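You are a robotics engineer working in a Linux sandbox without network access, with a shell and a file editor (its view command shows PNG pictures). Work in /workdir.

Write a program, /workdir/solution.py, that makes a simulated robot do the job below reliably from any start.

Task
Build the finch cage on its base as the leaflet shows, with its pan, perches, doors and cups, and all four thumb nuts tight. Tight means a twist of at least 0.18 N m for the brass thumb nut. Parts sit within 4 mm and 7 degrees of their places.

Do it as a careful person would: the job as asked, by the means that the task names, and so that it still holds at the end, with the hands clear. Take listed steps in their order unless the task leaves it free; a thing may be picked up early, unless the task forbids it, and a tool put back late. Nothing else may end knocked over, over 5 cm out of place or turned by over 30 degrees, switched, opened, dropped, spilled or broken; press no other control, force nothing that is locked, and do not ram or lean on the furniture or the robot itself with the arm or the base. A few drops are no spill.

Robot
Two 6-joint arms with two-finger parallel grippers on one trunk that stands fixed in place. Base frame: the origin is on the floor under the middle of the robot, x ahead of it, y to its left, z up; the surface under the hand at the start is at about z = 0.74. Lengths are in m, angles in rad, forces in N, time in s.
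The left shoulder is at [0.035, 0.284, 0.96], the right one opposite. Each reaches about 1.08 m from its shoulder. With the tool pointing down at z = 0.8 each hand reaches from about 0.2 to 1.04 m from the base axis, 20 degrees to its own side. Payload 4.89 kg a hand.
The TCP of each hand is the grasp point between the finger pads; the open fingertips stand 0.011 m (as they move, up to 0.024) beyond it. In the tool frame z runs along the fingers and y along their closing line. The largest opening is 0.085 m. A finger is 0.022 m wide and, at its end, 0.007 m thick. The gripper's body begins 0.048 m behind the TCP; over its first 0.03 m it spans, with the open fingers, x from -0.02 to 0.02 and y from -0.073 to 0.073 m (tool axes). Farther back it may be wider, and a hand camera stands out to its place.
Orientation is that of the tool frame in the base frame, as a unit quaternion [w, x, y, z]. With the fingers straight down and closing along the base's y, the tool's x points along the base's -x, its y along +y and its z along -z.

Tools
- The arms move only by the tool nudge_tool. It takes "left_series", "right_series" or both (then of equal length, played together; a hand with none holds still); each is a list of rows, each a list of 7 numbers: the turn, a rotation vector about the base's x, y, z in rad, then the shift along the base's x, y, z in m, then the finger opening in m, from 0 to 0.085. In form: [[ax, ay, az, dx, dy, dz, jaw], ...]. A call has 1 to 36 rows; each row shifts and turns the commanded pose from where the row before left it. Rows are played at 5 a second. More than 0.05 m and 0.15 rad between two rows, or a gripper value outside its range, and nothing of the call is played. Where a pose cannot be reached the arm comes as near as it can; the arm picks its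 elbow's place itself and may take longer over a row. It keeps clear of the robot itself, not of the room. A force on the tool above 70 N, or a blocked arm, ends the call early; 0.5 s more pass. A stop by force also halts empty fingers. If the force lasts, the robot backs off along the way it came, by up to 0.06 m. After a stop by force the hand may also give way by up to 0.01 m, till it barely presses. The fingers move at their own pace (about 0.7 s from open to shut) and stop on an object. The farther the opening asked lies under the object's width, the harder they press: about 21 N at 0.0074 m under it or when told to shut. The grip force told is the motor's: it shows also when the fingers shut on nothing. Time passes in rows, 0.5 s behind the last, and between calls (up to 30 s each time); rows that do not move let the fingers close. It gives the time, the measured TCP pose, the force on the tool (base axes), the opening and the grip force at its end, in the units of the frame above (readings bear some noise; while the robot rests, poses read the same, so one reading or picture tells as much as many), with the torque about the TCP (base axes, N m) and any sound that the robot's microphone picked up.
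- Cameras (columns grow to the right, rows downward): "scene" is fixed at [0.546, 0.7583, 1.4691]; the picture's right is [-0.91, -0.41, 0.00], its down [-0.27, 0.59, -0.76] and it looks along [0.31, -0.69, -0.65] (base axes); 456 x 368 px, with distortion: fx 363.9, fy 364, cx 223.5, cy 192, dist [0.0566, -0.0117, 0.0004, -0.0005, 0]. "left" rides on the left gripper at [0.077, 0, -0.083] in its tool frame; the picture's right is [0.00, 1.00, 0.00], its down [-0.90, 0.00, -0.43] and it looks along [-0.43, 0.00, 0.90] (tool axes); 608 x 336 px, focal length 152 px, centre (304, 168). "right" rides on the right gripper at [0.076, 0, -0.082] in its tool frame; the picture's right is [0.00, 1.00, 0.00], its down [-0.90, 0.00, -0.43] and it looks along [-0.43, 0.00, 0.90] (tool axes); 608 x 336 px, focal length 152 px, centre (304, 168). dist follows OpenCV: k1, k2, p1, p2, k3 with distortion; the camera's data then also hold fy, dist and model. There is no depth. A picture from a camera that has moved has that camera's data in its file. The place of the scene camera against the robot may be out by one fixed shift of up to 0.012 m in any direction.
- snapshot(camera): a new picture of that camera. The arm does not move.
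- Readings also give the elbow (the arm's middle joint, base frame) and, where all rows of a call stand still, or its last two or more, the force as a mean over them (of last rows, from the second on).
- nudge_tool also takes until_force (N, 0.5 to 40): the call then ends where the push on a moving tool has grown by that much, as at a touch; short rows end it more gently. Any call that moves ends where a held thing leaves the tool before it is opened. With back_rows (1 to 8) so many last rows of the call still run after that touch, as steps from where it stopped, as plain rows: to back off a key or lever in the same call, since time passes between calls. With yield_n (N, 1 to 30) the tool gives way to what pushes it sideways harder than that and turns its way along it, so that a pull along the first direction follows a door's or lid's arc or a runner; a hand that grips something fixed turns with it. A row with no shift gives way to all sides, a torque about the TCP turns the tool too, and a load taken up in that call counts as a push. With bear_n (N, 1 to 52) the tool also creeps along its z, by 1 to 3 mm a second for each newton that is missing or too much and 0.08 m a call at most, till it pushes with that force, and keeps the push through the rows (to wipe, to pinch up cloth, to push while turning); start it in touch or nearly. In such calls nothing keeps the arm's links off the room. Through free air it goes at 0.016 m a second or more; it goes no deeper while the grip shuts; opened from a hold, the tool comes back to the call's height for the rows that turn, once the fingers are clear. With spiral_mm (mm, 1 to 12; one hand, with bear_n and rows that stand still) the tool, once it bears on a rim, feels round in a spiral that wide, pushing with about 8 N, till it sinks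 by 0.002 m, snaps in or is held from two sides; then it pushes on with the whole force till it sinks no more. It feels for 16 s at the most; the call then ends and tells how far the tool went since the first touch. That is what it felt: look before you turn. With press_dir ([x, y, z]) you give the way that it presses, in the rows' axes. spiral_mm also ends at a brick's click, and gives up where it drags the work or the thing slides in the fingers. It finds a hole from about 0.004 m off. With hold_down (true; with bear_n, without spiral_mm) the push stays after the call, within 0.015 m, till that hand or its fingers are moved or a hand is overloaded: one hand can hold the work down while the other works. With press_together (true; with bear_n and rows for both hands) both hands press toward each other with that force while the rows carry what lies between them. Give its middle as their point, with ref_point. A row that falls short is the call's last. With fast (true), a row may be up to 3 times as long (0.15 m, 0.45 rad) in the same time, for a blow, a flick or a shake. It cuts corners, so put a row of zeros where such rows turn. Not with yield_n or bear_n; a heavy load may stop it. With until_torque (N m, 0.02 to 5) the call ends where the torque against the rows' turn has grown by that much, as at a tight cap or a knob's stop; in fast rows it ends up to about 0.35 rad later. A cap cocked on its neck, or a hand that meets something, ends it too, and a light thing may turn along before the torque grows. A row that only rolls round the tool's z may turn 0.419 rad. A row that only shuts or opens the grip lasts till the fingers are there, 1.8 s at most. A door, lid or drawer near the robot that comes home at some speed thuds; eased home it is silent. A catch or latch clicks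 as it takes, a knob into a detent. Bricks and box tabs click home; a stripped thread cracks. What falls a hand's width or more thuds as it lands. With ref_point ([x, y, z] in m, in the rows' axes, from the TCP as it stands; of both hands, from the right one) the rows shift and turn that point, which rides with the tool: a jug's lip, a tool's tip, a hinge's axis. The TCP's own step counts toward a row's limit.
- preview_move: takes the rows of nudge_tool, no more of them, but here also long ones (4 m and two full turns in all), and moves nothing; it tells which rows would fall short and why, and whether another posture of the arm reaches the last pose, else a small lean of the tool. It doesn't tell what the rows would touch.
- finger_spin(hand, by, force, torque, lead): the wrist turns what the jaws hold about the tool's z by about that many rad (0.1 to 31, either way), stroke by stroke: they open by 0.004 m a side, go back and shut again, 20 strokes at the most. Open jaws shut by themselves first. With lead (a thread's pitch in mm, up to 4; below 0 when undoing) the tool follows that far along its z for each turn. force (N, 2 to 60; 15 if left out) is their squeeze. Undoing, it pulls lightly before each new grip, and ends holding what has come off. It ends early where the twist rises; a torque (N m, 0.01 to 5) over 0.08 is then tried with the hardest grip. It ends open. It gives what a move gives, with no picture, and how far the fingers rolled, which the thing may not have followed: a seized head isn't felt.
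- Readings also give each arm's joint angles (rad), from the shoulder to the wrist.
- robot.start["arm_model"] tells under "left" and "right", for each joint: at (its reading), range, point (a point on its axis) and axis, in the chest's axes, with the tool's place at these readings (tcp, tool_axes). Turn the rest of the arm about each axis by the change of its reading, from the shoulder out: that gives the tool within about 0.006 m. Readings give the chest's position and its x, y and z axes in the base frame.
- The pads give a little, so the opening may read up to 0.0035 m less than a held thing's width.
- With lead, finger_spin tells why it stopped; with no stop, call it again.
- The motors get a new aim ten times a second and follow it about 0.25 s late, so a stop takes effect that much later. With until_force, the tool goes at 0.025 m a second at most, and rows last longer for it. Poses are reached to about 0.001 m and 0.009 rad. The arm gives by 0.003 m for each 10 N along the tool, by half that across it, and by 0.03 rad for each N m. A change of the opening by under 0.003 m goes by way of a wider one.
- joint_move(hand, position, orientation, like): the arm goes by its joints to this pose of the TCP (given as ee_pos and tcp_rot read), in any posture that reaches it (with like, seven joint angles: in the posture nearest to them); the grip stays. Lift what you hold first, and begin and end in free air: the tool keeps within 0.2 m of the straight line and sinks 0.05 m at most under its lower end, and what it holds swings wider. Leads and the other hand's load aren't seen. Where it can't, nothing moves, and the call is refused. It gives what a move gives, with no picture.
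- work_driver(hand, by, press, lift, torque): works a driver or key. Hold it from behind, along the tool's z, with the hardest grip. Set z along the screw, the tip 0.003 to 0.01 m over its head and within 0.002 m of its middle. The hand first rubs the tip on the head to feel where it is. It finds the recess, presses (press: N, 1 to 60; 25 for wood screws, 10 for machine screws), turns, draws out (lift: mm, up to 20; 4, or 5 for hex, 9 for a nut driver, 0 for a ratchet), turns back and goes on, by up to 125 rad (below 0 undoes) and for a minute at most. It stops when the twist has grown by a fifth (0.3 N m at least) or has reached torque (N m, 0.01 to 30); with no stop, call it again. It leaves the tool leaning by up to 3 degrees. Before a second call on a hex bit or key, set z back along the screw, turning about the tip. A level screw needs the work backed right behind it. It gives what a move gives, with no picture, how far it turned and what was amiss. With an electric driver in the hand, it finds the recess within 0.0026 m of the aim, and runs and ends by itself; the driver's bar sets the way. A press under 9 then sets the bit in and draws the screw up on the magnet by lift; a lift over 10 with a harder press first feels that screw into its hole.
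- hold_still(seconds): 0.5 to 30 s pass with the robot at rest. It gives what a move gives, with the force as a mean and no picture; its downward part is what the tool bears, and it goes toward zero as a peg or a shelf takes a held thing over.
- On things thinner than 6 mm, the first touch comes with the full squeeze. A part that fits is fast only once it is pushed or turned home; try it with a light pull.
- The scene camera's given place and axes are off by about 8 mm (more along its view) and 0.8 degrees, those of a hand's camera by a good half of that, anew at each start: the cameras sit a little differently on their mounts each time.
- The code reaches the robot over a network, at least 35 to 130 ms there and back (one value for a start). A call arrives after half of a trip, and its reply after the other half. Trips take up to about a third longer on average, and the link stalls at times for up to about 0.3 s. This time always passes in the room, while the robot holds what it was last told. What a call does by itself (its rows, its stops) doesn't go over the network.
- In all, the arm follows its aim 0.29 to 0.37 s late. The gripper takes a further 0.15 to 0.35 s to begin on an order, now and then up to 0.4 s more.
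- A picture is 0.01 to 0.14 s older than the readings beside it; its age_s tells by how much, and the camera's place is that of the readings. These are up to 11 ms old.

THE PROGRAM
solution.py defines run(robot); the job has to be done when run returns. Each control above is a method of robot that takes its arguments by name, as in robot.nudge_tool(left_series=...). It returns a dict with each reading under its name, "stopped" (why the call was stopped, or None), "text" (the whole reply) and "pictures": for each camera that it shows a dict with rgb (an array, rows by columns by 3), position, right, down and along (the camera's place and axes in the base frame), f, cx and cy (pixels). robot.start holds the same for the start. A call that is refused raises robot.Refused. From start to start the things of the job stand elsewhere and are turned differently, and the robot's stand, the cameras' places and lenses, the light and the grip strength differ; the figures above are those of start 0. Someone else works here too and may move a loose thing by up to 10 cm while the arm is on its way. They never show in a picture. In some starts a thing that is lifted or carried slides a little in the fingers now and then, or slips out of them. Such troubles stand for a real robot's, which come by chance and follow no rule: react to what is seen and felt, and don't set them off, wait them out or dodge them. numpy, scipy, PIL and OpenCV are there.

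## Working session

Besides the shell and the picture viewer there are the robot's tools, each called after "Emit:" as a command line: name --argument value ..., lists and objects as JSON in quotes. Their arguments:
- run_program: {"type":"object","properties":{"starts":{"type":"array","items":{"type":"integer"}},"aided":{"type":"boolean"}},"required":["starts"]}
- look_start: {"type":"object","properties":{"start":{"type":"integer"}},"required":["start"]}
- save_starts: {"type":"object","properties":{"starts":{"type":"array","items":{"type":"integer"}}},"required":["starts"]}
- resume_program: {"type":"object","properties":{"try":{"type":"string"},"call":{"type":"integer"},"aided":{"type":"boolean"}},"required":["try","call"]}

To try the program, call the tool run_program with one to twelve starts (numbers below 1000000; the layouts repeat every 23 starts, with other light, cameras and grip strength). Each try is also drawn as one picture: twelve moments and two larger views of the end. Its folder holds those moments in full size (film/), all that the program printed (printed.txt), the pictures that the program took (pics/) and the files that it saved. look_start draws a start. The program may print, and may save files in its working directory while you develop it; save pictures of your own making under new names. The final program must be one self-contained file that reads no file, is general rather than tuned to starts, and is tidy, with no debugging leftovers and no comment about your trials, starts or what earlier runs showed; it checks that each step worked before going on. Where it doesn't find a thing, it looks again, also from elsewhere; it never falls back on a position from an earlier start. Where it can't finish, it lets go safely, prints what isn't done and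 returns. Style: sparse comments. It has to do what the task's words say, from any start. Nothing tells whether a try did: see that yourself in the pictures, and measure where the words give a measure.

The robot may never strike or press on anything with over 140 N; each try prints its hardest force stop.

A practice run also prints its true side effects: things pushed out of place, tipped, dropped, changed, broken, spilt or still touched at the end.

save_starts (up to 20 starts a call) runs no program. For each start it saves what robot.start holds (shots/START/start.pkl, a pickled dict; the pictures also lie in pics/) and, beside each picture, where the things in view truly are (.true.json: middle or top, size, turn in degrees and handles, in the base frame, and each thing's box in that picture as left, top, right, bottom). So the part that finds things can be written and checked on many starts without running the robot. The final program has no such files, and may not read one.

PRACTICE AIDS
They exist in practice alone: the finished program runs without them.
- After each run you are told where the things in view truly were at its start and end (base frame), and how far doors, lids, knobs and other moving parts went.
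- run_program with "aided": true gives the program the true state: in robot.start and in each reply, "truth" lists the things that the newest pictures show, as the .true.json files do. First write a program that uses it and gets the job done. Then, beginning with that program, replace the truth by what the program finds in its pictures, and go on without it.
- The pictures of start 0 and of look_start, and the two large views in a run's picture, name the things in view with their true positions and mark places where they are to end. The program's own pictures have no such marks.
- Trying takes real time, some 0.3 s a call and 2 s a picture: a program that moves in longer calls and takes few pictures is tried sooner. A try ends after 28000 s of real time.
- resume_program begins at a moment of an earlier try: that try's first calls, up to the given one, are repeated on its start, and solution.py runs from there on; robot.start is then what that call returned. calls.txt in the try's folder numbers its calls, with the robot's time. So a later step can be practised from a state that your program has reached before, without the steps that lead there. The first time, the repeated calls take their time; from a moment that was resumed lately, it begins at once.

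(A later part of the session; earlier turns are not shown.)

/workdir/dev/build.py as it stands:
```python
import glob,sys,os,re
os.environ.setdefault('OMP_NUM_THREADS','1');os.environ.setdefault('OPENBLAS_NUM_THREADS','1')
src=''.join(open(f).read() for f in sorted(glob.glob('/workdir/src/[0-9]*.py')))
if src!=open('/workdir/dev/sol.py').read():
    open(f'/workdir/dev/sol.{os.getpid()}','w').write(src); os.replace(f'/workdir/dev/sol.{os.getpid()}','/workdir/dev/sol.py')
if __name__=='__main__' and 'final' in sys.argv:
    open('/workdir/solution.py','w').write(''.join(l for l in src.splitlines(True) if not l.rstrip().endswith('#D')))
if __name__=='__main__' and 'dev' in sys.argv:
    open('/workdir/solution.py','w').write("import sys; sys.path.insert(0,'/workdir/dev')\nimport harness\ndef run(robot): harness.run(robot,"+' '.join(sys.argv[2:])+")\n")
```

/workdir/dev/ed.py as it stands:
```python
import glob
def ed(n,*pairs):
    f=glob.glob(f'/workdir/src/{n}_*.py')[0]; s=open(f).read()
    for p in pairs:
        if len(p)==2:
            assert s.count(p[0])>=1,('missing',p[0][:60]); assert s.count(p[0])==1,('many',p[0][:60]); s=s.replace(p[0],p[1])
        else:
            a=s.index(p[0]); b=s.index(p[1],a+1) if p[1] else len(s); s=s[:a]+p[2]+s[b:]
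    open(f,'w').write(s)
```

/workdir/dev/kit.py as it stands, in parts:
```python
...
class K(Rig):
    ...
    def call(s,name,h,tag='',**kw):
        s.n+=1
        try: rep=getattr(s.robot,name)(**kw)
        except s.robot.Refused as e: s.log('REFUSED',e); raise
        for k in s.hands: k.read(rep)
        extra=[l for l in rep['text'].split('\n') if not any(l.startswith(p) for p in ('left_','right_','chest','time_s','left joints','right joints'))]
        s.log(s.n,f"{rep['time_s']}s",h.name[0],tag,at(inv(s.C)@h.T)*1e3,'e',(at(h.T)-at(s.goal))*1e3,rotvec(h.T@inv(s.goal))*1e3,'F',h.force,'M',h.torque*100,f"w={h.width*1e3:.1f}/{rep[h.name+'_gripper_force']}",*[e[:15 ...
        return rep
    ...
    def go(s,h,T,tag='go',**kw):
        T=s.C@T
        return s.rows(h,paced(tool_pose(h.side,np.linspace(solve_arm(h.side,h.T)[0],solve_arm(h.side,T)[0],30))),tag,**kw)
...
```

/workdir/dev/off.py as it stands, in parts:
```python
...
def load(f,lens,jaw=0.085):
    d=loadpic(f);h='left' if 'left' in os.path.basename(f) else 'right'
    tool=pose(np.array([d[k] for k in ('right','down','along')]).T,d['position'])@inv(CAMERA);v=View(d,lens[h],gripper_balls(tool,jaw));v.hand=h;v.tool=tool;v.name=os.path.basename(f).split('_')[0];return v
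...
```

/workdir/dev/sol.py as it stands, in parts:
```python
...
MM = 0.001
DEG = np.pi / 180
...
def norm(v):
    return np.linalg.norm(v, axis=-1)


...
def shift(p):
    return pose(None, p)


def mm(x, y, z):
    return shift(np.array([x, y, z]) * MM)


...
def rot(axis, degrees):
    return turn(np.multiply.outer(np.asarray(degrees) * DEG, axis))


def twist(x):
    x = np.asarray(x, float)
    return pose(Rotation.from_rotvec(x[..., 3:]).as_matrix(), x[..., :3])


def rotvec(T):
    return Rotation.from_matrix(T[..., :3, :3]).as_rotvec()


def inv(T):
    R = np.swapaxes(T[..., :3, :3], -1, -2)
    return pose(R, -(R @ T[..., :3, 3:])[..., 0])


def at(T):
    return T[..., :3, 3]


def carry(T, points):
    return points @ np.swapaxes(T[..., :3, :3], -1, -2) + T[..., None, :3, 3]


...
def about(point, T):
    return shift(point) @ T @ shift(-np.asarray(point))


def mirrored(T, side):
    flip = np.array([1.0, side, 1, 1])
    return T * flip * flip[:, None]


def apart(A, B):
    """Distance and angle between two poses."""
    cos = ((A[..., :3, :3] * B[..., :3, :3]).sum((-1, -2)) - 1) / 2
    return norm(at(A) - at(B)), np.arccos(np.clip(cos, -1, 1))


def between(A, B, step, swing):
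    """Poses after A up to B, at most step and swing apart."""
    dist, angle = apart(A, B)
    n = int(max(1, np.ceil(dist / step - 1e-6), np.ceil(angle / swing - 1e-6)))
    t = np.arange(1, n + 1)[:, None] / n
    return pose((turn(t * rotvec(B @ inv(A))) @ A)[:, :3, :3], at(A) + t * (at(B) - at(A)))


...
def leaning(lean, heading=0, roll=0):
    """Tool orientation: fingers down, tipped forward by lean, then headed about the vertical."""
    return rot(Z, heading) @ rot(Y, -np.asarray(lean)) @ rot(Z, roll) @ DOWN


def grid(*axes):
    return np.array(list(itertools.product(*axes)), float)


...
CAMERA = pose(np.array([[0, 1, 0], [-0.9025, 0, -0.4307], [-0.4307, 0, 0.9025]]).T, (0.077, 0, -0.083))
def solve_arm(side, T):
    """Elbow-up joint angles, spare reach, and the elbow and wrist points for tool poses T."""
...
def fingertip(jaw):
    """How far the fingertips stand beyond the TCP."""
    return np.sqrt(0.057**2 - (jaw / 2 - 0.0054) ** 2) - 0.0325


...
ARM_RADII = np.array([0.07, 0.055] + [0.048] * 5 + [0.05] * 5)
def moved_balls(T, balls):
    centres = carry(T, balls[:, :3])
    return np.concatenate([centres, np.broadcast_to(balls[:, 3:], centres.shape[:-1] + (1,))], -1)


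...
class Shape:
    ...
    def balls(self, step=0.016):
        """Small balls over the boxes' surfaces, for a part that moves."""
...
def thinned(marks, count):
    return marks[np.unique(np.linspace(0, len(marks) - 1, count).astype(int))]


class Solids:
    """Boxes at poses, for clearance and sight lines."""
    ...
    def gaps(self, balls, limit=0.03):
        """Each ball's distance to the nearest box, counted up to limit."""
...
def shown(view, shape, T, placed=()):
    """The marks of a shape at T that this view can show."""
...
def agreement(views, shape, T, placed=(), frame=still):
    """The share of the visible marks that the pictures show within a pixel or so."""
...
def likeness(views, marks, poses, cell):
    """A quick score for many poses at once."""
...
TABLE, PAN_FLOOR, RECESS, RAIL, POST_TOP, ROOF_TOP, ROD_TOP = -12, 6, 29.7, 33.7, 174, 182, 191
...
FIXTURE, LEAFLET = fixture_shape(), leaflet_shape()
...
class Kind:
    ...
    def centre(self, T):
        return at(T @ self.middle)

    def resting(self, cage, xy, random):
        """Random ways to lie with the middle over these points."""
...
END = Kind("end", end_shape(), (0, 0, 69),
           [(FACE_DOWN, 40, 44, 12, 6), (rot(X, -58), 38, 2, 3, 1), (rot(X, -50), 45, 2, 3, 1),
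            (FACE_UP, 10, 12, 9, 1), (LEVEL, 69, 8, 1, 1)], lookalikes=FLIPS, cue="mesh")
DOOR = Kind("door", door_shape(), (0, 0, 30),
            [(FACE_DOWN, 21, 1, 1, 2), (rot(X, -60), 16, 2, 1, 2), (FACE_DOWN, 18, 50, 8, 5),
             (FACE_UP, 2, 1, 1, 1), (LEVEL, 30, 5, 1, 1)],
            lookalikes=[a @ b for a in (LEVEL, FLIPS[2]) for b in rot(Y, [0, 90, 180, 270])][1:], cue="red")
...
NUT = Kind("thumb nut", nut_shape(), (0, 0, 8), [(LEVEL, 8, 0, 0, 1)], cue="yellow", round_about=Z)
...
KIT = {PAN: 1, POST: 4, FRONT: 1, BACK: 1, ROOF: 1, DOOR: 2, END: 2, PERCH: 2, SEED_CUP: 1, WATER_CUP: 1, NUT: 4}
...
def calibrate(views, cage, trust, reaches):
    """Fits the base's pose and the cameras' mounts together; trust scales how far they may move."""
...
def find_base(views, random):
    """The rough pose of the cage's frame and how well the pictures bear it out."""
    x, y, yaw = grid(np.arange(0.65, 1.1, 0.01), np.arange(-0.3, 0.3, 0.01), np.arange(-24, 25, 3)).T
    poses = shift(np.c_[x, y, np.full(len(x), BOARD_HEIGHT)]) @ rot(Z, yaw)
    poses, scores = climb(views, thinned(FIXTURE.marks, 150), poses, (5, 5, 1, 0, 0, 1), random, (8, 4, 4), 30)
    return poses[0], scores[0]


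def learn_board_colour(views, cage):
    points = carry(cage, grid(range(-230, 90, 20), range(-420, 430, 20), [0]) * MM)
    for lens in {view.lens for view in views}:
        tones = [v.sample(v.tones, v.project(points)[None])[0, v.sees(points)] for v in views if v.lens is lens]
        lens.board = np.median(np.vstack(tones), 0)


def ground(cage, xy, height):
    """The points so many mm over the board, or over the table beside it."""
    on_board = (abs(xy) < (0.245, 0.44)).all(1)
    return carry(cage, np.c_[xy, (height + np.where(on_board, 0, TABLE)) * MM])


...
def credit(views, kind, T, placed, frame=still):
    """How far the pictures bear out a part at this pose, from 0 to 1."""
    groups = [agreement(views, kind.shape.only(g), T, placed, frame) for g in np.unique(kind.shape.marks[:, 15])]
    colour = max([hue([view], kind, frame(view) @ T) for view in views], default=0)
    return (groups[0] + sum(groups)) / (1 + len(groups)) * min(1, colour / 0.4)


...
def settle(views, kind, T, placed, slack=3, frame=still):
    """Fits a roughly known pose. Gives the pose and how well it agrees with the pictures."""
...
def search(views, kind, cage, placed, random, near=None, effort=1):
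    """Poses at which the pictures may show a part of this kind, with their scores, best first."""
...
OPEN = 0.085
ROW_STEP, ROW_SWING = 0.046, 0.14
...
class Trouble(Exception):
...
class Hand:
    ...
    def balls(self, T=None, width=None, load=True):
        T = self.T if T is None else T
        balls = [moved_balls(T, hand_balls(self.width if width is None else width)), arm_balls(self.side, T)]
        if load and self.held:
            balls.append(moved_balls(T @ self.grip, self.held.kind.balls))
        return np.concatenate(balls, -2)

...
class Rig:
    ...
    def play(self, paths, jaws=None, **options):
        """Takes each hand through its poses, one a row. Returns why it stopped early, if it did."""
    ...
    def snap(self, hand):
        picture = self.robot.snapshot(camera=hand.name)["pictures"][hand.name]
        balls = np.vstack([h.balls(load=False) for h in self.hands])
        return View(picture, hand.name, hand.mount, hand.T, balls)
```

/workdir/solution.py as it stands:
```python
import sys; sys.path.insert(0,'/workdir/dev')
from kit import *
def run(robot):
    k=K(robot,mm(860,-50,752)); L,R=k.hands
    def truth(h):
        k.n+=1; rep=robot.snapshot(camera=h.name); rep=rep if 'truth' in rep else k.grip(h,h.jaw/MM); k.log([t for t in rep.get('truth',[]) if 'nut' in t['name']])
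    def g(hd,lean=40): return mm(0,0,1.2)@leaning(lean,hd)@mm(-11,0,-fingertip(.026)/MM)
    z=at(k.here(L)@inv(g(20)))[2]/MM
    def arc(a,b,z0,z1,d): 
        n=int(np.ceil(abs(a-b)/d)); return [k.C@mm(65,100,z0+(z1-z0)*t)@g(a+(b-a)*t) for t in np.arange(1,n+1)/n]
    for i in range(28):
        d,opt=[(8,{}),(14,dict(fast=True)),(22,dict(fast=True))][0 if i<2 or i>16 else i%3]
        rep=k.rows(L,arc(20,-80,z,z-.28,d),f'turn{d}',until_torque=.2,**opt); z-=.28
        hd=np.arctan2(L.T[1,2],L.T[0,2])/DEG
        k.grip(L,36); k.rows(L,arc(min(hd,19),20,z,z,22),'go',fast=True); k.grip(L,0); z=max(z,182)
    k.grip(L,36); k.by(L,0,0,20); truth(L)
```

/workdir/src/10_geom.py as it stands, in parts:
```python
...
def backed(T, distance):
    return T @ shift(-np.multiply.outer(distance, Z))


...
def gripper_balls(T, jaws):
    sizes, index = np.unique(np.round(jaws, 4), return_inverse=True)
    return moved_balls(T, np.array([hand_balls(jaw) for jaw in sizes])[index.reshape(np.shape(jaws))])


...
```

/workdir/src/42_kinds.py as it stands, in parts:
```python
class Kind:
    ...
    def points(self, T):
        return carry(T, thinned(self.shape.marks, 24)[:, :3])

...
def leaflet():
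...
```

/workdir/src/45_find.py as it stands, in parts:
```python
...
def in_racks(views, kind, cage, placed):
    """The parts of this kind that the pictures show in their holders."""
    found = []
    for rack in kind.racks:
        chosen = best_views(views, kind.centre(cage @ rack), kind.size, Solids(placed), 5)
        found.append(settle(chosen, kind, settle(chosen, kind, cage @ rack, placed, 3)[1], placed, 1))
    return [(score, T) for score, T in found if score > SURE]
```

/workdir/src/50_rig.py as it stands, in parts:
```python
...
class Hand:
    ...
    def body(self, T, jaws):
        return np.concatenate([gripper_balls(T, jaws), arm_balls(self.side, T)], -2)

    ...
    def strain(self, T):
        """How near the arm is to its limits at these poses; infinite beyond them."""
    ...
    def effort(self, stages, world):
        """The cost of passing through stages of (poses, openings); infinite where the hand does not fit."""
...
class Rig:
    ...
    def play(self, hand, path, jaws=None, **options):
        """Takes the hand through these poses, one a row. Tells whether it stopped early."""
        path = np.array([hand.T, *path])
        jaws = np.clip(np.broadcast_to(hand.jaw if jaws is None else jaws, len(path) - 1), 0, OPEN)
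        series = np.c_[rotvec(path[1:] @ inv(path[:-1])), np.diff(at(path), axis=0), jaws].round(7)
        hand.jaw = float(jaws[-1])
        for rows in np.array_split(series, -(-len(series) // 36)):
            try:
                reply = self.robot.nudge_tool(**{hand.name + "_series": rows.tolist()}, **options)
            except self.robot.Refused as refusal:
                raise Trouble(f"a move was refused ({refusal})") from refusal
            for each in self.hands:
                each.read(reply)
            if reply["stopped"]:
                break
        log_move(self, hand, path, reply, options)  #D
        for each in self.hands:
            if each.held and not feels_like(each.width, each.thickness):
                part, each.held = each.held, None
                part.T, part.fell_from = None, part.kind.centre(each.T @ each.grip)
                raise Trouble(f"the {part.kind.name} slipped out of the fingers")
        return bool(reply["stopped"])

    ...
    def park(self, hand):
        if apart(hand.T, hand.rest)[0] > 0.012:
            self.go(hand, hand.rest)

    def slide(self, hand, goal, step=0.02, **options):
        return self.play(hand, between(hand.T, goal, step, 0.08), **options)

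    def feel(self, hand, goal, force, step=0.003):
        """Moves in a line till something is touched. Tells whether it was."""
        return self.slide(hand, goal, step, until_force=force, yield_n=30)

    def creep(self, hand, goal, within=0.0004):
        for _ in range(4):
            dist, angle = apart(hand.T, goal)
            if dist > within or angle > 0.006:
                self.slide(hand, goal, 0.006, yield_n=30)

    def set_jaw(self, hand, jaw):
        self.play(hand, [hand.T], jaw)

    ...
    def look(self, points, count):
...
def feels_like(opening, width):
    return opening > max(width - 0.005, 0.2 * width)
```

```bash
cd /workdir/dev; cat > ../src/60_scout.py <<'E'


# ---------------------------------------------------------------- looking around

LOOKOUTS = [(760, 220, 1090, 20, 0, 0), (660, 300, 1120, 30, -15, 0), (800, 300, 1130, 25, -30, 0)]
# The left camera's places in the cage's frame, with the tool's lean, heading and roll.
TOUR = [(-220, 200, 260, 0, 0, 0), (-220, 160, 195, 55, -15, 0), (-200, 0, 215, 45, -10, 0),
        (-130, 20, 300, 10, -20, -70), (-60, 220, 270, 35, -60, -25), (-60, 130, 320, 25, -20, 75),
        (20, 290, 280, 35, 0, 0), (-20, 480, 265, 25, 0, 0), (-130, 430, 270, 5, 0, 0),
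        (-235, 500, 265, 0, 0, 0), (-170, 330, 280, 0, 0, 80)]


class Scout(Rig):
    """Finds the base and keeps track of the loose parts."""

    def survey(self):
        views = [self.snap(hand) for hand in self.hands]
        for x, y, z, *angles in LOOKOUTS:
            for hand in self.hands:
                self.go(hand, mirrored(mm(x, y, z) @ leaning(*angles), hand.side))
                views.append(self.snap(hand))
            cage, score = find_base(views, self.random)
            log("base", score, at(cage) * 1e3)  #D
            if score > LIKELY:
                break
        else:
            raise Trouble("the cage's base is not to be seen")
        self.cage = cage
        views += self.tour()
        self.cage = calibrate(views, calibrate(views, cage, 0.6, (5, 3, 2)), 0.3, (2, 1.5))
        log("cage", at(self.cage) * 1e3, rotvec(self.cage) * 1e3, agreement(views, FIXTURE, self.cage))  #D
        learn_board_colour(views, self.cage)
        self.unseen = []
        self.take_stock(views)

    def tour(self):
        views = []
        for hand in self.hands:
            self.park(hand.other)
            for x, y, z, *angles in TOUR:
                tool = self.cage @ mirrored(mm(x, y, z) @ leaning(*angles) @ shift(-at(CAMERA)), hand.side)
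                tools = shift(-0.03 * np.arange(4)[:, None] * X) @ tool
                free = np.isfinite(hand.strain(tools)) & (self.world(hand).gaps(hand.balls(tools)).min(1) > 0.012)
                if free.any():
                    self.go(hand, tools[free][0])
                    views.append(self.snap(hand))
        return views

    def take_stock(self, views):
        for kind, count in KIT.items():
            parts = [part for part in self.parts if part.kind is kind]
            for (score, T), part in zip(in_racks(views, kind, self.cage, self.placed()), parts):
                log("rack", kind.name, score)  #D
                part.T = T
            missing = [part for part in parts if part.T is None]
            if missing:
                found = search(views, kind, self.cage, self.placed(), self.random)
                log("stock", kind.name, *[show(self, kind, *f) for f in found[:count + 1]])  #D
                for (score, T), part in zip(found, missing):
                    part.T = T if score > LIKELY else None

    def inspect(self, part, guess, near):
        """Looks closely at where the part may be. Gives the score and pose of the best find, and the pictures."""
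        kind = part.kind
        part.T = guess
        around = carry(shift(near), at(rot(Z, range(0, 360, 30)) @ mm(90, 0, 0)))
        views = self.look(around, 3) if guess is None else self.look(kind.points(guess), 2)
        placed = self.placed(part)
        score, T = (0, None) if guess is None else settle(views, kind, guess, placed, 2)
        log("track", kind.name, show(self, kind, score, T))  #D
        if score < SURE or kind in (DOOR, END):
            found = search(views, kind, self.cage, placed, self.random, near)
            log("near", *[show(self, kind, *f) for f in found[:2]])  #D
            if found and found[0][0] > score + 0.03:
                score, T = found[0]
        return score, T, views

    def locate(self, part):
        """Finds a loose part where it was last seen, or else anywhere. Gives close pictures of it."""
        kind, toured = part.kind, False
        leads = [] if part.T is None else [(part.T, kind.centre(part.T))]
        if part.fell_from is not None:
            leads.append((None, ground(self.cage, carry(inv(self.cage), part.fell_from[None])[:, :2], 10)[0]))
        elif leads:
            leads.append((None, leads[0][1]))
        part.fell_from = None
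        for _ in range(9):
            if not leads and not toured:
                part.T, toured = None, True
                found = search(self.tour(), kind, self.cage, self.placed(), self.random)
                log("tour", *[show(self, kind, *f) for f in found[:4]])  #D
                leads = [(T, kind.centre(T)) for _, T in found[:3]]
            if not leads:
                break
            guess, near = leads.pop(0)
            score, T, views = self.inspect(part, guess, near)
            if score > LIKELY and guess is not None and norm(kind.centre(T) - near) < 0.02:
                part.T = T
                return views
            if score > LIKELY:
                leads.insert(0, (T, kind.centre(T)))
        part.T = None
        raise Trouble(f"a {kind.name} is not to be found")

    def confirm(self, hand, part, views):
        """A last look from where the hand starts for the part."""
        view, placed = self.snap(hand), self.placed(part)
        before = credit(views, part.kind, part.T, placed)
        part.T = settle([*views, view], part.kind, part.T, placed, 1)[1]
        visible = len(shown(view, part.kind.shape, part.T, placed)) > 0.3 * len(part.kind.shape.marks)
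        log("confirm", before, visible, show(self, part.kind, credit([view], part.kind, part.T, placed), part.T))  #D
        if visible and credit([view], part.kind, part.T, placed) < 0.5 * before:
            raise Trouble(f"the {part.kind.name} is no longer where it was")

    def measure(self, hand, views):
        """Updates how the part sits in the fingers. Gives how well the pictures agree."""
        kind, T, placed = hand.held.kind, hand.T @ hand.grip, self.placed()
        pivot = backed(hand.T, PAD * MM - fingertip(hand.width))
        slack = np.r_[2, 0.6, 2, np.array([2, 3, 2]) * min(1, kind.size / 0.05)]
        score, best = fit(views, kind, T, placed, slack, pivot, 6)
        first = score  #D
        if score < 0.62:
            poses = pivot @ twist(self.random.normal(size=(2000, 6)) * (6, 0.5, 6, 3, 12, 3) * MM_DEG) @ inv(pivot) @ T
            for U in poses[np.argsort(-likeness(views, kind.outline, poses, 4))[:5]]:
                rival, U = fit(views, kind, U, placed, slack, pivot, 4)
                score, best = max((score, best), (rival - 0.06, U), key=lambda f: f[0])
        D = inv(pivot) @ best @ inv(T) @ pivot; log("inhand", len(views), first, score, at(D) * 1e3, rotvec(D) / DEG)  #D
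        hand.grip = inv(hand.T) @ best
        return score

    def watch(self, hand, poses):
        """Sends the other hand to look at the held part, out of the way of these poses."""
        self.aim([hand.other], hand.held.kind.points(hand.T @ hand.grip), [at(hand.T @ CAMERA)],
                 np.array([hand.T, *poses]))

    def snap_both(self):
        return [self.snap(hand) for hand in self.hands]
E
cat > ../src/70_handle.py <<'E'


# ---------------------------------------------------------------- handling

SQUEEZE, RELEASE = 0.012, 0.011
RELAY_COST = 5
MEETING_POINTS = np.array([(-185, 0, 130), (-175, 0, 210), (-160, 0, 300)]) * MM
MEETING_TURNS = leaning(*grid((10, 35, 60, 85, 105), range(-120, 31, 25), range(0, 360, 30)).T)


def stages_to_take(T, grips):
    return [(T, grips["opening"]), (T, grips["width"]), (backed(T, APPROACH / 2), grips["opening"]),
            (backed(T, APPROACH), grips["opening"])]


def stages_to_leave(T, width):
    return [(T, width), *[(backed(T, share * APPROACH), width + RELEASE) for share in (0, 0.5, 1)]]


class Handler(Scout):
    """Gets a part into a hand in such a way that it can be built in."""

    def target(self, seat):
        return (seat.host.part.T @ inv(seat.host.T) if seat.host else self.cage) @ seat.T

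    def berths(self, hand, part, seat, tools, widths):
        """The cost of building the part in, for each tool pose on it and each of its twins."""
        T, width, R = self.target(seat) @ part.kind.twins @ tools[:, None], widths[:, None], self.cage[:3, :3]
        stages = stages_to_leave(T, width) + [(shift(R @ seat.hover) @ T, width)]
        stages += [(shift(-run * R @ seat.way) @ T, width) for run in np.arange(seat.run + 0.004, 0.01, -0.03)]
        if part.kind is NUT:
            stages += [(about(at(self.target(seat)), rot(Z, -angle)) @ T, width + RELEASE) for angle in (30, 60)]
        return hand.effort(stages, self.world(hand, part, other_at=hand.other.rest))

    def building_costs(self, part, seats):
        """For each hand, the cost of building the part in with each of its grips."""
        grips = part.kind.grips
        firm = grips[grips["firm"]]
        costs = {hand: np.full(len(grips), np.inf) for hand in self.hands}
        for hand in self.hands:
            costs[hand][grips["firm"]] = np.min(
                [self.berths(hand, part, seat, firm["held"], firm["width"]).min(1) for seat in seats], 0)
        return costs

    def meetings(self, giver, part, hold, width, wishes):
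        """Yields ways for the other hand to take the part: the giver's pose, a grip and a twin."""
        kind, taker = part.kind, giver.other
        grips = kind.grips
        straight = apart(grips["tool"], grips["held"])[1] < 0.01
        index, twin = np.nonzero(np.outer(straight & np.isfinite(wishes), np.ones(len(kind.twins))))
        cost, tools = (wishes + grips["cost"])[index], hold @ kind.twins[twin] @ grips["tool"][index]
        if not len(index):
            return
        fingers = Solids([], [gripper_balls(T, jaw) for T, jaw in stages_to_leave(np.eye(4), width)[:3]])
        room = np.min([fingers.gaps(gripper_balls(T, jaws)).min(1) for T, jaws in stages_to_take(tools, grips[index])], 0)
        cost = np.where(room > 0.005, cost + 0.012 / np.maximum(room, 0.005), np.inf)
        world = Solids(self.placed(part))
        places = shift(carry(self.cage, MEETING_POINTS))[:, None] @ mirrored(MEETING_TURNS, giver.side)
        places = np.array([giver.T, *places.reshape(-1, 4, 4) @ shift(-kind.centre(hold))])
        ease = giver.effort(stages_to_leave(places, width)[1::2], world) + 3 * places[:, 2, 3]
        ease[world.gaps(moved_balls(places @ hold, thinned(kind.balls, 50))).min(1) < 0.025] = np.inf
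        ease[0] += -1 if giver.held and cdist(at(places[:1]), at(places[1:])).min() < 0.005 else np.inf
        places, ease = places[np.isfinite(ease)], ease[np.isfinite(ease)]
        for batch in np.array_split(np.argsort(cost)[:min(np.isfinite(cost).sum(), 90)], 3):
            total = cost[batch, None] + ease + taker.strain(places @ tools[batch, None])
            for row in np.argsort(total.min(1, initial=np.inf)):
                k, best = batch[row], np.argsort(total[row])[:20]
                stages = stages_to_take(places[best] @ tools[k], grips[index[k]])
                fits = np.isfinite(total[row, best] + taker.effort(stages, world))
                for place in places[best[fits]]:
                    if arms_apart(giver, place, taker, place @ tools[k]):
                        yield place, grips[index[k]], kind.twins[twin[k]]
                        break

    def relay(self, giver, part, hold, width, costs, passes):
        """The first of so many hand-overs that end in a grip fit for building, or None."""
        if passes == 1:
            return next(self.meetings(giver, part, hold, width, costs[giver.other]), None)
        ways = self.meetings(giver, part, hold, width, self.random.uniform(0, 0.5, len(part.kind.grips)))
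        for place, grip, twin in itertools.islice(ways, 8):
            if self.relay(giver.other, part, inv(grip["held"]), grip["width"], costs, 1):
                return place, grip, twin
        return None

    def plan_pick(self, part, costs):
        """The cost, hand, grip and twin with which to pick a loose part up, or None."""
        grips, options = part.kind.grips, []
        T = part.T @ part.kind.twins @ grips["tool"][:, None]
        stages = stages_to_take(T, grips[:, None]) + [(shift(0.04 * Z) @ T, grips["width"][:, None])]
        for hand in self.hands:
            cost = hand.effort(stages, self.world(hand, part, other_at=hand.other.rest)) + grips["cost"][:, None]
            for miss in part.misses:
                dist, angle = apart(T, miss)
                cost += 1.5 * np.exp(-dist / 0.02 - angle / 0.5)
            total = cost.min(1) + np.minimum(costs[hand], RELAY_COST)
            options += [(total[k], hand, k, cost[k].argmin()) for k in np.flatnonzero(np.isfinite(total))]
        options.sort(key=lambda option: option[0])
        for passes, count in ((1, 8), (2, 3)):
            for rank, (cost, hand, k, twin) in enumerate(options):
                if np.isfinite(costs[hand][k]) or rank < count and self.relay(
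                        hand, part, inv(grips[k]["held"]), grips[k]["width"], costs, passes):
                    return cost, hand, grips[k], part.kind.twins[twin]
        return None

    def close_on(self, hand, part, tool, grip):
        """From just before it, takes hold of the part; backs off if that fails."""
        start = hand.T
        self.feel(hand, tool, 4, 0.005)
        if apart(hand.T, tool)[0] < 0.003:
            self.set_jaw(hand, grip["width"] - SQUEEZE)
            leeway = 0.004 + 0.03 * apart(grip["tool"], grip["held"])[1]
            if feels_like(hand.width, grip["width"]) and hand.width < grip["width"] + leeway:
                hand.held, hand.grip = part, inv(hand.T) @ tool @ inv(grip["held"])
                hand.thickness, hand.firm = grip["width"], grip["firm"]
                return
            self.set_jaw(hand, grip["opening"])
        part.misses.append(tool)
        self.slide(hand, start, 0.01)
        raise Trouble(f"the fingers did not get hold of the {part.kind.name}")

    def let_go(self, hand):
        hand.held = None
        self.set_jaw(hand, hand.width + RELEASE)
        self.slide(hand, backed(hand.T, APPROACH), 0.012)

    def pick_up(self, seats):
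        loose = [part for part in self.parts if part.kind is seats[0].kind and not part.built]
        part = min(loose, key=lambda p: (p.fell_from is None, p.T is None, len(p.misses) // 2,
                                         0 if p.T is None else norm(at(p.T) - at(self.target(seats[0])))))
        views = self.locate(part)
        plan = self.plan_pick(part, self.building_costs(part, seats))
        if plan is None:
            part.misses += [np.eye(4)] * 2
            raise Trouble(f"no hand can get at the {part.kind.name}")
        _, hand, grip, twin = plan
        log("pick", part.kind.name, hand.name, plan[0], show_grip(self, grip, part.T @ twin))  #D
        self.make_way(hand, [backed(part.T @ twin @ grip["tool"], distance) for distance in (0, 0.05, 0.1)])
        self.go(hand, backed(part.T @ twin @ grip["tool"], APPROACH), grip["opening"])
        self.confirm(hand, part, views)
        self.close_on(hand, part, part.T @ twin @ grip["tool"], grip)
        lifts = shift(np.arange(0.04, 0.15, 0.02)[:, None] * Z) @ hand.T
        room = self.world(hand).gaps(hand.balls(lifts), 0.012).min(1)
        self.slide(hand, lifts[np.where(np.isfinite(hand.strain(lifts)), room, -1).argmax()], 0.008)
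        self.measure(hand, [self.snap(hand)])
        return hand

    def make_way(self, hand, poses):
        other = Solids([], hand.other.balls(hand.other.T))
        if other.gaps(hand.balls(np.array(poses), OPEN), 0.12).min() < 0.12:
            self.park(hand.other)

    def hand_over(self, giver, seats):
        part, taker = giver.held, giver.other
        costs = self.building_costs(part, seats)
        for attempt in range(3):
            plan = (self.relay(giver, part, giver.grip, giver.width, costs, 1)
                    or self.relay(giver, part, giver.grip, giver.width, costs, 2))
            if plan is None:
                self.set_down(giver)
                raise Trouble(f"the {part.kind.name} could not be passed on")
            place, grip, twin = plan
            log("meet", at(inv(self.cage) @ place) * 1e3, place[:3, 2], show_grip(self, grip, place @ giver.grip @ twin))  #D
            if attempt and np.allclose(place, giver.T):
                break
            self.park(taker)
            self.go(giver, place)
            self.watch(giver, [])
            views = self.snap_both()
            self.measure(giver, views)
        self.go(taker, backed(giver.T @ giver.grip @ twin @ grip["tool"], APPROACH), grip["opening"])
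        self.measure(giver, [*views, self.snap(taker)])
        self.close_on(taker, part, giver.T @ giver.grip @ twin @ grip["tool"], grip)
        self.let_go(giver)
        self.measure(taker, self.snap_both())
        self.park(giver)
        return taker

    def set_down(self, hand):
        """Lays the held part on a free patch of the work board."""
        part, world = hand.held, self.world(hand)
        spots = part.kind.resting(self.cage, self.random.uniform((-0.21, -0.4), (0.1, 0.4), (1500, 2)), self.random)
        spots = spots @ self.random.choice(part.kind.twins, len(spots))
        lowest = carry(inv(self.cage) @ spots, part.kind.balls[:, :3])[..., 2].min(1)
        tools = shift((0.003 - lowest)[:, None] * Z) @ spots @ inv(hand.grip)
        above = shift(0.035 * Z) @ tools
        cost = hand.effort(stages_to_leave(tools, hand.width) + [(above, hand.width)], world)
        cost += 30 * part.kind.centre(tools @ hand.grip)[:, 2] - spots[:, 2, 2]
        cost[world.gaps(moved_balls(above @ hand.grip, part.kind.balls), 0.04).min(1) < 0.033] = np.inf
        if np.isfinite(cost.min()):
            self.go(hand, above[cost.argmin()])
        self.feel(hand, shift(-0.3 * Z) @ hand.T, 3, 0.005)
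        part.T, part.fell_from = None, part.kind.centre(hand.T @ hand.grip)
        self.let_go(hand)


def arms_apart(one, T, other, U):
    a, b = (h.body(backed(V, np.array([0, APPROACH])), 0.05) for h, V in ((one, T), (other, U)))
    pairs = ((a[:, -len(ARM_RADII):], b), (b[:, -len(ARM_RADII):], a))
    return all(Solids([], body).gaps(arm).min() > 0.025 for arm, body in pairs)
E
cat > ../src/80_build.py <<'E'


# ---------------------------------------------------------------- building

PROBES = np.array([(0, 0)] + [(r * np.cos(a * DEG), r * np.sin(a * DEG)) for r, angles in (
    (1, (0, 180, 90, 270)), (1.7, (45, 225, 135, 315)), (2.2, (0, 180, 90, 270))) for a in angles])
PITCH = 0.001
SNUG, TIGHT = 0.2, 0.28
SWEEP_STEP = 10


class Builder(Handler):
    def __init__(self, robot):
        super().__init__(robot)
        self.seats = leaflet()

    def build(self):
        for _, group in itertools.groupby(self.seats, lambda seat: seat.kind):
            step = list(group)
            patience = 4 + 2 * len(step)
            while seats := [seat for seat in step if not seat.done][:2]:
                checkpoint(self, seats)  #D
                try:
                    self.add(seats)
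                except Trouble as trouble:
                    log("TROUBLE", trouble)  #D
                    patience -= 1
                    if not patience:
                        raise
                    print(f"Trying again: {trouble}.")

    def add(self, seats):
        """Fills one of these seats."""
        seat = next((seat for seat in seats if seat.part), None)
        if seat is None:
            hand = next((hand for hand in self.hands if hand.held), None) or self.pick_up(seats)
            for _ in range(3):
                costs = [self.berths(hand, hand.held, seat, inv(hand.grip)[None], np.array([hand.width]))[0]
                         for seat in seats]
                if hand.firm and np.isfinite(costs).any():
                    break
                hand = self.hand_over(hand, seats)
            else:
                raise Trouble(f"no good grip on the {hand.held.kind.name}")
            k, twin = np.unravel_index(np.argmin(costs + 0.5 * np.arange(len(seats))[:, None]), np.shape(costs))
            seat = seats[k]
            self.put_in(hand, seat, seat.kind.twins[twin])
        if seat.kind is NUT:
            self.tighten(seat)
        self.check(seat)
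        seat.done = True

    def put_in(self, hand, seat, twin):
        part, R = hand.held, self.cage[:3, :3]
        way = R @ seat.way
        across = np.array([np.cross(way, R[:, 1]), R[:, 1]])

        def home():
            return self.target(seat) @ twin @ inv(hand.grip)

        def to_go():
            return (at(home()) - at(hand.T)) @ way

        def take_measure():
            views = self.snap_both()
            self.measure(hand, views)
            if seat.host:
                self.refit(seat.host.part, views)

        log("put", seat.name, hand.name, "tool z", home()[:3, 2], "x", home()[:3, 0])  #D
        hover = shift(R @ seat.hover)
        self.make_way(hand, [hover @ home()])
        self.go(hand, hover @ home())
        self.watch(hand, [home(), backed(home(), APPROACH), shift(-seat.run / 2 * way) @ home()])
        take_measure()
        if np.isinf(self.berths(hand, part, seat, (twin @ inv(hand.grip))[None], np.array([hand.width]))[0, 0]):
            raise Trouble(f"the {part.kind.name} has shifted in the fingers")
        for k, probe in enumerate(PROBES):
            aside = seat.slop * probe @ across
            mouth = shift(aside - (seat.run + 0.004) * way) @ home()
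            if k == 0:
                self.feel(hand, mouth, 3, 0.005)
            self.creep(hand, mouth)
            self.feel(hand, shift((seat.catch + 0.007) * way) @ mouth, 3, 0.002)
            log("probe", k, (seat.run - to_go()) * 1e3)  #D
            if to_go() < seat.run - seat.catch:
                for force in (4, 7, 10):
                    if to_go() > 0.0015:
                        self.feel(hand, shift(aside * (seat.run > 0.005) / 2 + 0.003 * way) @ home(), force, 0.005)
                log("left", to_go() * 1e3)  #D
                if to_go() < 0.0025:
                    break
            self.slide(hand, shift((to_go() - seat.run - 0.005) * way) @ hand.T, 0.01, yield_n=30)
            if k % 2 == 0:
                take_measure()
        else:
            self.slide(hand, hover @ home())
            raise Trouble(f"the {seat.name} would not go in")
        if seat.kind is NUT:
            self.play(hand, self.sweep(hand, seat, inv(self.target(seat)) @ hand.T[None], True)[1:], until_torque=SNUG)
        part.T, part.built, seat.part = self.target(seat), True, part
        self.let_go(hand)

    def refit(self, part, views):
        pivot = shift(part.kind.centre(part.T))
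        score, part.T = fit(views, part.kind, part.T, self.placed(part), 0.8 * part.kind.play, pivot, 3)
        return score

    def check(self, seat):
        part, target = seat.part, self.target(seat)
        score = self.refit(part, self.snap_both())
        log("check", seat.name, score, (part.kind.centre(part.T) - part.kind.centre(target)) * 1e3, rotvec(part.T @ inv(target)) / DEG)  #D
        part.T = target

    def sweep(self, hand, seat, tools, from_here=False):
        """The longest clockwise swing about the nut's stud that one of these tool poses on it allows."""
        T = self.target(seat) @ rot(Z, -np.arange(0, 360, SWEEP_STEP)) @ tools[:, None]
        opening = NUT.grips["width"][0] + RELEASE
        world = self.world(hand, seat.part, other_at=None if from_here else hand.other.rest)
        free = hand.effort([(T, opening), (shift(0.02 * Z) @ T, opening)], world) < 2.5
        joints = solve_arm(hand.side, T)[0]
        joined = free & np.roll(free, -1, 1) & (abs(np.roll(joints, -1, 1) - joints).max(-1) < 0.45)
        steps = sum(np.cumprod([np.roll(joined, -k, 1) for k in range(T.shape[1] - 1)], 0))
        k, first = (0, 0) if from_here else np.unravel_index(steps.argmax(), steps.shape)
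        return np.roll(T[k], -first, 0)[:max(steps[k, first], 1) + 1]

    def tighten(self, seat):
        """Runs the nut down its stud stroke by stroke, then twists it tight."""
        width, top = NUT.grips["width"][0], at(seat.part.T)[2]
        seat.T = shift((*at(seat.T)[:2], ROOF_TOP * MM))
        tools = mm(0, 0, 1.2) @ NUT.grips["tool"][::2]
        sweep, hand = max(((self.sweep(h, seat, tools), h) for h in self.hands), key=lambda s: len(s[0]))
        height = top - at(self.target(seat))[2]
        log("sweep", hand.name, len(sweep), sweep[0, :3, 2])  #D
        self.make_way(hand, sweep)
        self.go(hand, shift((height + 0.022) * Z) @ sweep[0], width + RELEASE)
        self.feel(hand, shift(height * Z) @ sweep[0], 4, 0.005)
        sink = np.arange(len(sweep)) * SWEEP_STEP / 360 * PITCH
        try:
            while height > -4 * PITCH:
                stroke = shift(np.maximum(height - sink, 0)[:, None] * Z) @ sweep
                self.set_jaw(hand, width - SQUEEZE)
                if not feels_like(hand.width, width):
                    part, seat.part = seat.part, None
                    part.T, part.built, part.fell_from = None, False, at(part.T)
                    raise Trouble(f"the {seat.name} has left its stud")
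                snug = self.play(hand, stroke[:0:-2][::-1], fast=True, until_torque=SNUG)
                reached = apart(stroke, hand.T)[1].argmin()
                height -= max(sink[reached], 0.1 * PITCH)
                back = shift(max(height, 0) * Z) @ sweep[:reached + 1:2][::-1]
                self.play(hand, [hand.T, *back], width + RELEASE, fast=True)
                if snug and self.twist_tight(hand, back[-1], at(seat.part.T), width):
                    log("tight at", height * 1e3)  #D
                    seat.part.T = self.target(seat)
                    return
            raise Trouble(f"the {seat.name} does not get tight")
        finally:
            self.set_jaw(hand, width + RELEASE)
            self.slide(hand, shift(0.025 * Z) @ hand.T, 0.012)

    def twist_tight(self, hand, start, stud, width):
        self.creep(hand, start)
        self.set_jaw(hand, width - SQUEEZE)
        for torque in (TIGHT, SNUG + 0.02):
            before = hand.T
            stopped = self.play(hand, about(stud, rot(Z, -np.arange(1.5, 21, 1.5))) @ hand.T, until_torque=torque)
            log("twist", torque, stopped, apart(before, hand.T)[1] / DEG)  #D
        if stopped and apart(before, hand.T)[1] < 6 * DEG:
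            return True
        self.play(hand, [hand.T, *between(hand.T, start, ROW_STEP, ROW_SWING)], width + RELEASE)
        return False

    def withdraw(self):
        for hand in sorted(self.hands, key=lambda hand: hand.held is None):
            try:
                if hand.held:
                    self.set_down(hand)
                self.park(hand)
            except Trouble as trouble:
                print(f"While withdrawing: {trouble}.")


def run(robot):
    builder = Builder(robot)
    try:
        builder.survey()
        builder.build()
    except Trouble as trouble:
        print(f"Giving up: {trouble}.")
    builder.withdraw()
    missing = [seat.name for seat in builder.seats if not seat.done]
    print("Not done: " + ", ".join(missing) + "." if missing else "The cage is built and its nuts are tight.")
E
python3 - <<'E'
from ed import ed
ed(42,("        self.misses = []","        self.fell_from = None\n        self.misses = []"))
E
cat > harness.py <<'E'
# development wrapper: logging, checkpoints, resume
import build,sol,pickle,glob,time,os,traceback
from sol import *
cv2.setNumThreads(1)
F=None; NOW=[0.0]; CALLS=[0]; QUIET=False
def fmt(a):
    if isinstance(a,(float,np.floating)): return f'{a:.2f}'
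    if isinstance(a,np.ndarray): return fmt(float(a)) if a.ndim==0 else '['+' '.join(f'{v:.1f}' for v in a.ravel())+']'
    return str(a)
def log(*a): print(f'{CALLS[0]}',*map(fmt,a),file=F,flush=True)
def log_move(s,h,path,rep,opt):
    if QUIET: return
    C=s.cage if s.cage is not None else np.eye(4)
    extra=[l[:160] for l in rep.get('text','').split('\n') if l and not l.startswith(('left_','right_','chest','time_s','left joints','right joints','stopped'))]
    st=rep['stopped']; st='' if not st else 'F!' if 'force on the tool changed' in st else 'T!' if 'torque grew' in st else 'STOP '+st[:200]
    log('  mv',f"{NOW[0]:.0f}s",h.name[0],len(path)-1,''.join(k[0]+k[-5]+str(v) for k,v in opt.items() if k!='yield_n'),at(inv(C)@h.T)*1e3,'e',(at(h.T)-at(path[-1]))*1e3,apart(h.T,path[-1])[1]/DEG,'F',h.force,f'w{h.width*1e3:.1f}',st,*['NOTE '+e for e in extra])
def show(s,kind,score,T): return '-' if T is None else f"{score:.2f}{(kind.centre(inv(s.cage)@T)*1e3).round().astype(int).tolist()}t{np.arccos(min(1,T[2,2]))/DEG:.0f}".replace(' ','')
def show_grip(s,g,T): return f"at{fmt(at(g['held'])*1e3)} z{fmt(g['held'][:3,2])} skew{apart(g['tool'],g['held'])[1]/DEG:.0f} open{g['opening']*1e3:.0f} world z{fmt((T@g['tool'])[:3,2])} x{fmt((T@g['tool'])[:3,0])}"
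class Enough(BaseException): pass
UNTIL=[None]
def state(b):
    P=b.parts; ix=lambda p: None if p is None else P.index(p)
    return dict(calls=CALLS[0],cage=b.cage,parts=[{k:v for k,v in vars(p).items() if k!='kind'} for p in P],seats=[(ix(s.part),s.done) for s in b.seats],
        hands=[(h.jaw,h.lens.mount,h.lens.board,ix(h.held),h.grip,h.thickness,h.firm) for h in b.hands])
def restore(b,d):
    P=b.parts; b.cage=d['cage']; b.unseen=[]; CALLS[0]=d['calls']
    for p,v in zip(P,d['parts']): vars(p).update(v)
    for s,(i,done) in zip(b.seats,d['seats']): s.part=None if i is None else P[i]; s.done=done
    for h,v in zip(b.hands,d['hands']): h.jaw,h.lens.mount,h.lens.board,i,h.grip,h.thickness,h.firm=v; h.held=None if i is None else P[i]
CK={}
def key(b): return (round(NOW[0],1),*np.r_[at(b.hands[0].T),at(b.hands[1].T)].round(3))
def checkpoint(b,seats):
    log('==',seats[0].name,f'{NOW[0]:.0f}s cpu{time.process_time():.0f}')
    if not QUIET:
        CK[CALLS[0]]=(key(b),state(b)); pickle.dump(CK,open('ck.pkl','wb'))
    if UNTIL[0] and UNTIL[0] in seats[0].name: raise Enough
for n in ('log','log_move','show','show_grip','checkpoint'): setattr(sol,n,globals()[n])
class Spy:
    def __init__(s,r): s.r=r; s.start=dict(r.start); s.Refused=r.Refused
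    def __getattr__(s,n):
        def call(**kw):
            CALLS[0]+=1; rep=getattr(s.r,n)(**kw); NOW[0]=rep.get('time_s',NOW[0])
            if rep.get('truth'): print(CALLS[0],[(t['name'],t.get('centre'),t.get('yaw'),t.get('tilt')) for t in rep['truth']],file=open('truth.txt','a'))
            return rep
        return call
def run(robot,until=None,resume=None,then=None):
    global F
    F=open('log.txt','w'); UNTIL[0]=until; robot=Spy(robot)
    if resume and 'left_ee_pos' not in robot.start: robot.start=robot.hold_still(seconds=0.5); extra=1
    else: extra=0
    b=Builder(robot)
    try:
        try:
            if resume: restore(b,pickle.load(open(f'/workdir/runs/{resume[0]}/ck.pkl','rb'))[resume[1]][1]); CALLS[0]+=extra
            else: b.survey()
            if then: then(b)
            else: b.build()
        except Trouble as t: log('GIVEUP',t)
        b.withdraw()
    except Enough: pass
    except Exception: log('CRASH',traceback.format_exc())
    import resource
    log('END',f'{NOW[0]:.0f}s cpu{time.process_time():.0f} mem{resource.getrusage(0).ru_maxrss//1024}','missing',[s.name for s in b.seats if not s.done][:2])
E
python3 build.py dev "until='pan'"; cat ../solution.py; time python3 -c "
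import harness
from sol import *
for k in KIT: print(k.name,len(k.grips),k.grips['firm'].sum(),len(k.twins),len(k.balls),k.wobble)"
```

```text
import sys; sys.path.insert(0,'/workdir/dev')
import harness
def run(robot): harness.run(robot,until='pan')
pan 16 16 1 243 0.1
post 224 170 4 82 0.1
front 1384 406 1 234 1
back 1416 378 1 154 1
perch 288 216 48 36 0.1
roof 124 124 2 504 1
door 384 36 1 37 1
end 1504 380 1 122 1
yellow cup 40 32 24 108 1
blue cup 40 32 24 108 1
thumb nut 20 20 24 18 0.1
real	0m1.564s
user	0m1.199s
sys	0m0.172s
```

```bash
cd /workdir/dev; python3 - <<'E'
from ed import ed
ed(42,("1 if any(tilt for _, _, tilt, _, _ in rests[:2]) else 0.1","1 if rests[0][2] else 0.1"))
E
python3 build.py
```

```text
(no output)
```

Emit:
run_program --starts '[23]' --aided true

```text
start 23: the program ran to its end; ended at 70 s after 52 calls; force stops 0; side effects: none; picture: runs/015_start23/film.png
truly, at the start (base frame, m): zinc sand pan middle [0.745, 0.0, 0.763], turned -90.0 degrees; grooved post middle [0.915, 0.225, 0.824], turned -90.0 degrees; grooved post middle [0.915, -0.225, 0.824], turned -90.0 degrees; grooved post middle [0.915, 0.287, 0.824], turned -90.0 degrees; grooved post middle [0.915, -0.287, 0.824], turned -90.0 degrees; cage front middle [1.003, 0.333, 0.821], turned -90.0 degrees; cage back middle [1.071, 0.333, 0.821], turned 90.0 degrees; ringed cage end middle [0.719, 0.413, 0.768], turned 6.0 degrees; yellow seed cup middle [0.915, 0.466, 0.759], turned 16.0 degrees; sliding mesh door middle [0.769, 0.306, 0.763], turned 76.0 degrees; wooden perch middle [0.754, -0.265, 0.769], turned 0.0 degrees; ringed cage end middle [0.724, -0.376, 0.772], turned 3.0 degrees; blue water cup middle [0.87, -0.398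, 0.771], turned -101.0 degrees; sliding mesh door middle [0.837, 0.286, 0.782], turned -72.0 degrees; wooden perch middle [0.819, -0.265, 0.769], turned 0.0 degrees; cage roof middle [1.044, -0.375, 0.776], turned -81.0 degrees
truly, at the end (base frame, m): zinc sand pan middle [0.745, 0.0, 0.763], turned -90.0 degrees; grooved post middle [0.915, 0.225, 0.824], turned -90.0 degrees; grooved post middle [0.915, -0.225, 0.824], turned -90.0 degrees; grooved post middle [0.915, 0.287, 0.824], turned -90.0 degrees; grooved post middle [0.915, -0.287, 0.824], turned -90.0 degrees; cage front middle [1.003, 0.333, 0.821], turned -90.0 degrees; cage back middle [1.071, 0.333, 0.821], turned 90.0 degrees; ringed cage end middle [0.719, 0.413, 0.768], turned 6.0 degrees; yellow seed cup middle [0.915, 0.466, 0.759], turned 16.0 degrees; sliding mesh door middle [0.769, 0.306, 0.763], turned 76.0 degrees; wooden perch middle [0.754, -0.265, 0.769], turned 0.0 degrees; ringed cage end middle [0.724, -0.376, 0.772], turned 3.0 degrees; blue water cup middle [0.87, -0.398, 0.771], turned -101.0 degrees; sliding mesh door middle [0.837, 0.286, 0.782], turned -72.0 degrees; wooden perch middle [0.819, -0.265, 0.769], turned 0.0 degrees; cage roof middle [1.044, -0.375, 0.776], turned -81.0 degrees
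```

```bash
cd /workdir; cat $(ls -d runs/* | tail -1)/log.txt | cut -c1-220
```

```text
3   mv 2s l 5  [758.2 220.6 1091.2] e [-1.8 0.6 1.2] 0.17 F [0.1 0.5 -0.4] w85.0 
5   mv 4s r 7  [760.9 -217.9 1089.0] e [0.9 2.1 -1.0] 0.08 F [0.5 1.0 0.2] w85.0 
6 base 0.80 [908.2 2.9 751.2]
7   mv 8s r 6  [-289.0 -385.0 310.6] e [-0.5 -2.3 1.8] 0.24 F [0.1 -0.7 -0.2] w85.0 
8   mv 10s l 5  [-141.5 198.7 176.0] e [1.5 -1.3 -1.0] 0.27 F [-0.8 1.1 0.5] w85.0 
10   mv 13s l 10  [-111.3 131.6 209.8] e [0.3 0.7 -0.6] 0.30 F [0.1 -0.1 1.1] w85.0 
12   mv 15s l 6  [-90.0 -20.0 211.6] e [-1.5 -0.3 0.9] 0.21 F [-0.3 -0.2 0.2] w85.0 
14   mv 18s l 12  [-115.6 -61.2 223.0] e [1.3 0.6 0.2] 0.38 F [-0.1 -0.5 0.1] w85.0 
16   mv 20s l 6  [-33.7 112.6 242.4] e [2.0 -0.4 0.4] 0.30 F [0.6 -0.8 0.2] w85.0 
18   mv 25s l 19  [14.0 181.9 251.9] e [-1.4 0.2 -1.3] 0.15 F [-0.6 -0.1 -0.3] w85.0 
20   mv 27s l 9  [129.6 289.4 256.3] e [-1.1 -0.6 0.2] 0.27 F [-0.4 0.0 0.3] w85.0 
22   mv 30s l 6  [86.6 480.1 222.0] e [1.8 0.1 -0.3] 0.36 F [0.5 -0.1 0.3] w85.0 
24   mv 32s l 5  [-47.9 431.0 194.3] e [-1.9 1.0 0.3] 0.33 F [0.6 -0.4 -0.6] w85.0 
26   mv 33s l 4  [-156.6 501.1 184.2] e [1.4 1.1 2.2] 0.22 F [0.2 0.4 -0.2] w85.0 
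28   mv 36s l 11  [-157.8 405.3 195.0] e [-1.2 -0.6 -2.0] 0.31 F [-1.1 -0.2 -0.1] w85.0 
30   mv 40s l 12  [-288.2 377.1 309.4] e [-0.2 -0.2 0.6] 0.37 F [0.0 -0.5 -0.1] w85.0 
31   mv 42s r 8  [-143.3 -200.3 176.6] e [-0.3 -0.3 -0.4] 0.29 F [-0.1 1.3 0.1] w85.0 
33   mv 45s r 10  [-112.5 -130.7 211.2] e [-0.9 0.3 0.8] 0.41 F [-0.6 -0.4 -0.4] w85.0 
35   mv 47s r 7  [-87.5 21.2 209.2] e [1.1 1.6 -1.5] 0.36 F [0.0 -0.4 0.3] w85.0 
37   mv 50s r 12  [-117.5 60.0 223.1] e [-0.7 -1.8 0.3] 0.15 F [-0.7 0.5 0.0] w85.0 
39   mv 52s r 6  [-36.0 -112.2 242.0] e [-0.2 0.8 -0.0] 0.29 F [0.1 0.4 0.0] w85.0 
41   mv 57s r 19  [15.9 -181.1 253.3] e [0.6 0.7 0.1] 0.40 F [-1.0 -0.9 0.2] w85.0 
43   mv 60s r 9  [130.8 -290.4 254.7] e [0.1 -0.4 -1.5] 0.27 F [0.4 0.2 0.1] w85.0 
45   mv 63s r 6  [84.7 -480.2 221.9] e [-0.1 -0.2 -0.4] 0.44 F [-0.4 0.0 0.7] w85.0 
47   mv 66s r 5  [-46.4 -429.0 195.8] e [-0.4 1.0 1.8] 0.28 F [0.6 -0.1 -0.5] w85.0 
49   mv 67s r 4  [-159.0 -501.0 180.3] e [-1.0 -1.0 -1.7] 0.14 F [0.5 -1.0 0.8] w85.0 
51   mv 70s r 11  [-155.0 -406.7 197.9] e [1.6 -0.9 0.9] 0.27 F [0.1 -0.4 0.1] w85.0 
52 cage [909.8 0.0 751.1] [0.0 -0.3 1.1] 0.82
52 stock pan 0.78[-165,0,12]t0 0.53[232,363,11]t1
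52 stock post 0.72[5,-287,72]t0 0.71[5,-225,72]t0 0.69[5,225,72]t1 0.66[5,287,72]t0 0.43[177,353,10]t90
52 rack front 0.68
52 rack back 0.62
52 rack perch 0.71
52 rack perch 0.66
52 stock roof 0.81[134,-375,8]t0 0.50[197,334,7]t1
52 stock door 0.68[-141,306,22]t90 0.57[-63,289,30]t4 0.34[-118,297,16]t58
52 stock end 0.73[-192,-367,42]t68 0.70[-193,429,35]t50 0.51[167,301,69]t2
52 stock yellow cup 0.64[4,466,7]t1 0.17[-152,-339,17]t73
52 stock blue cup 0.44[-44,-386,20]t73 0.42[-28,-402,20]t72
52 stock thumb nut 0.81[-121,110,9]t1 0.81[-232,-113,8]t0 0.79[-135,-354,8]t1 0.78[-227,227,8]t0 0.45[29,468,-4]t1
52 == pan 70s cpu32
52 END 70s cpu32 mem294 missing ['pan', 'rear left post']
```

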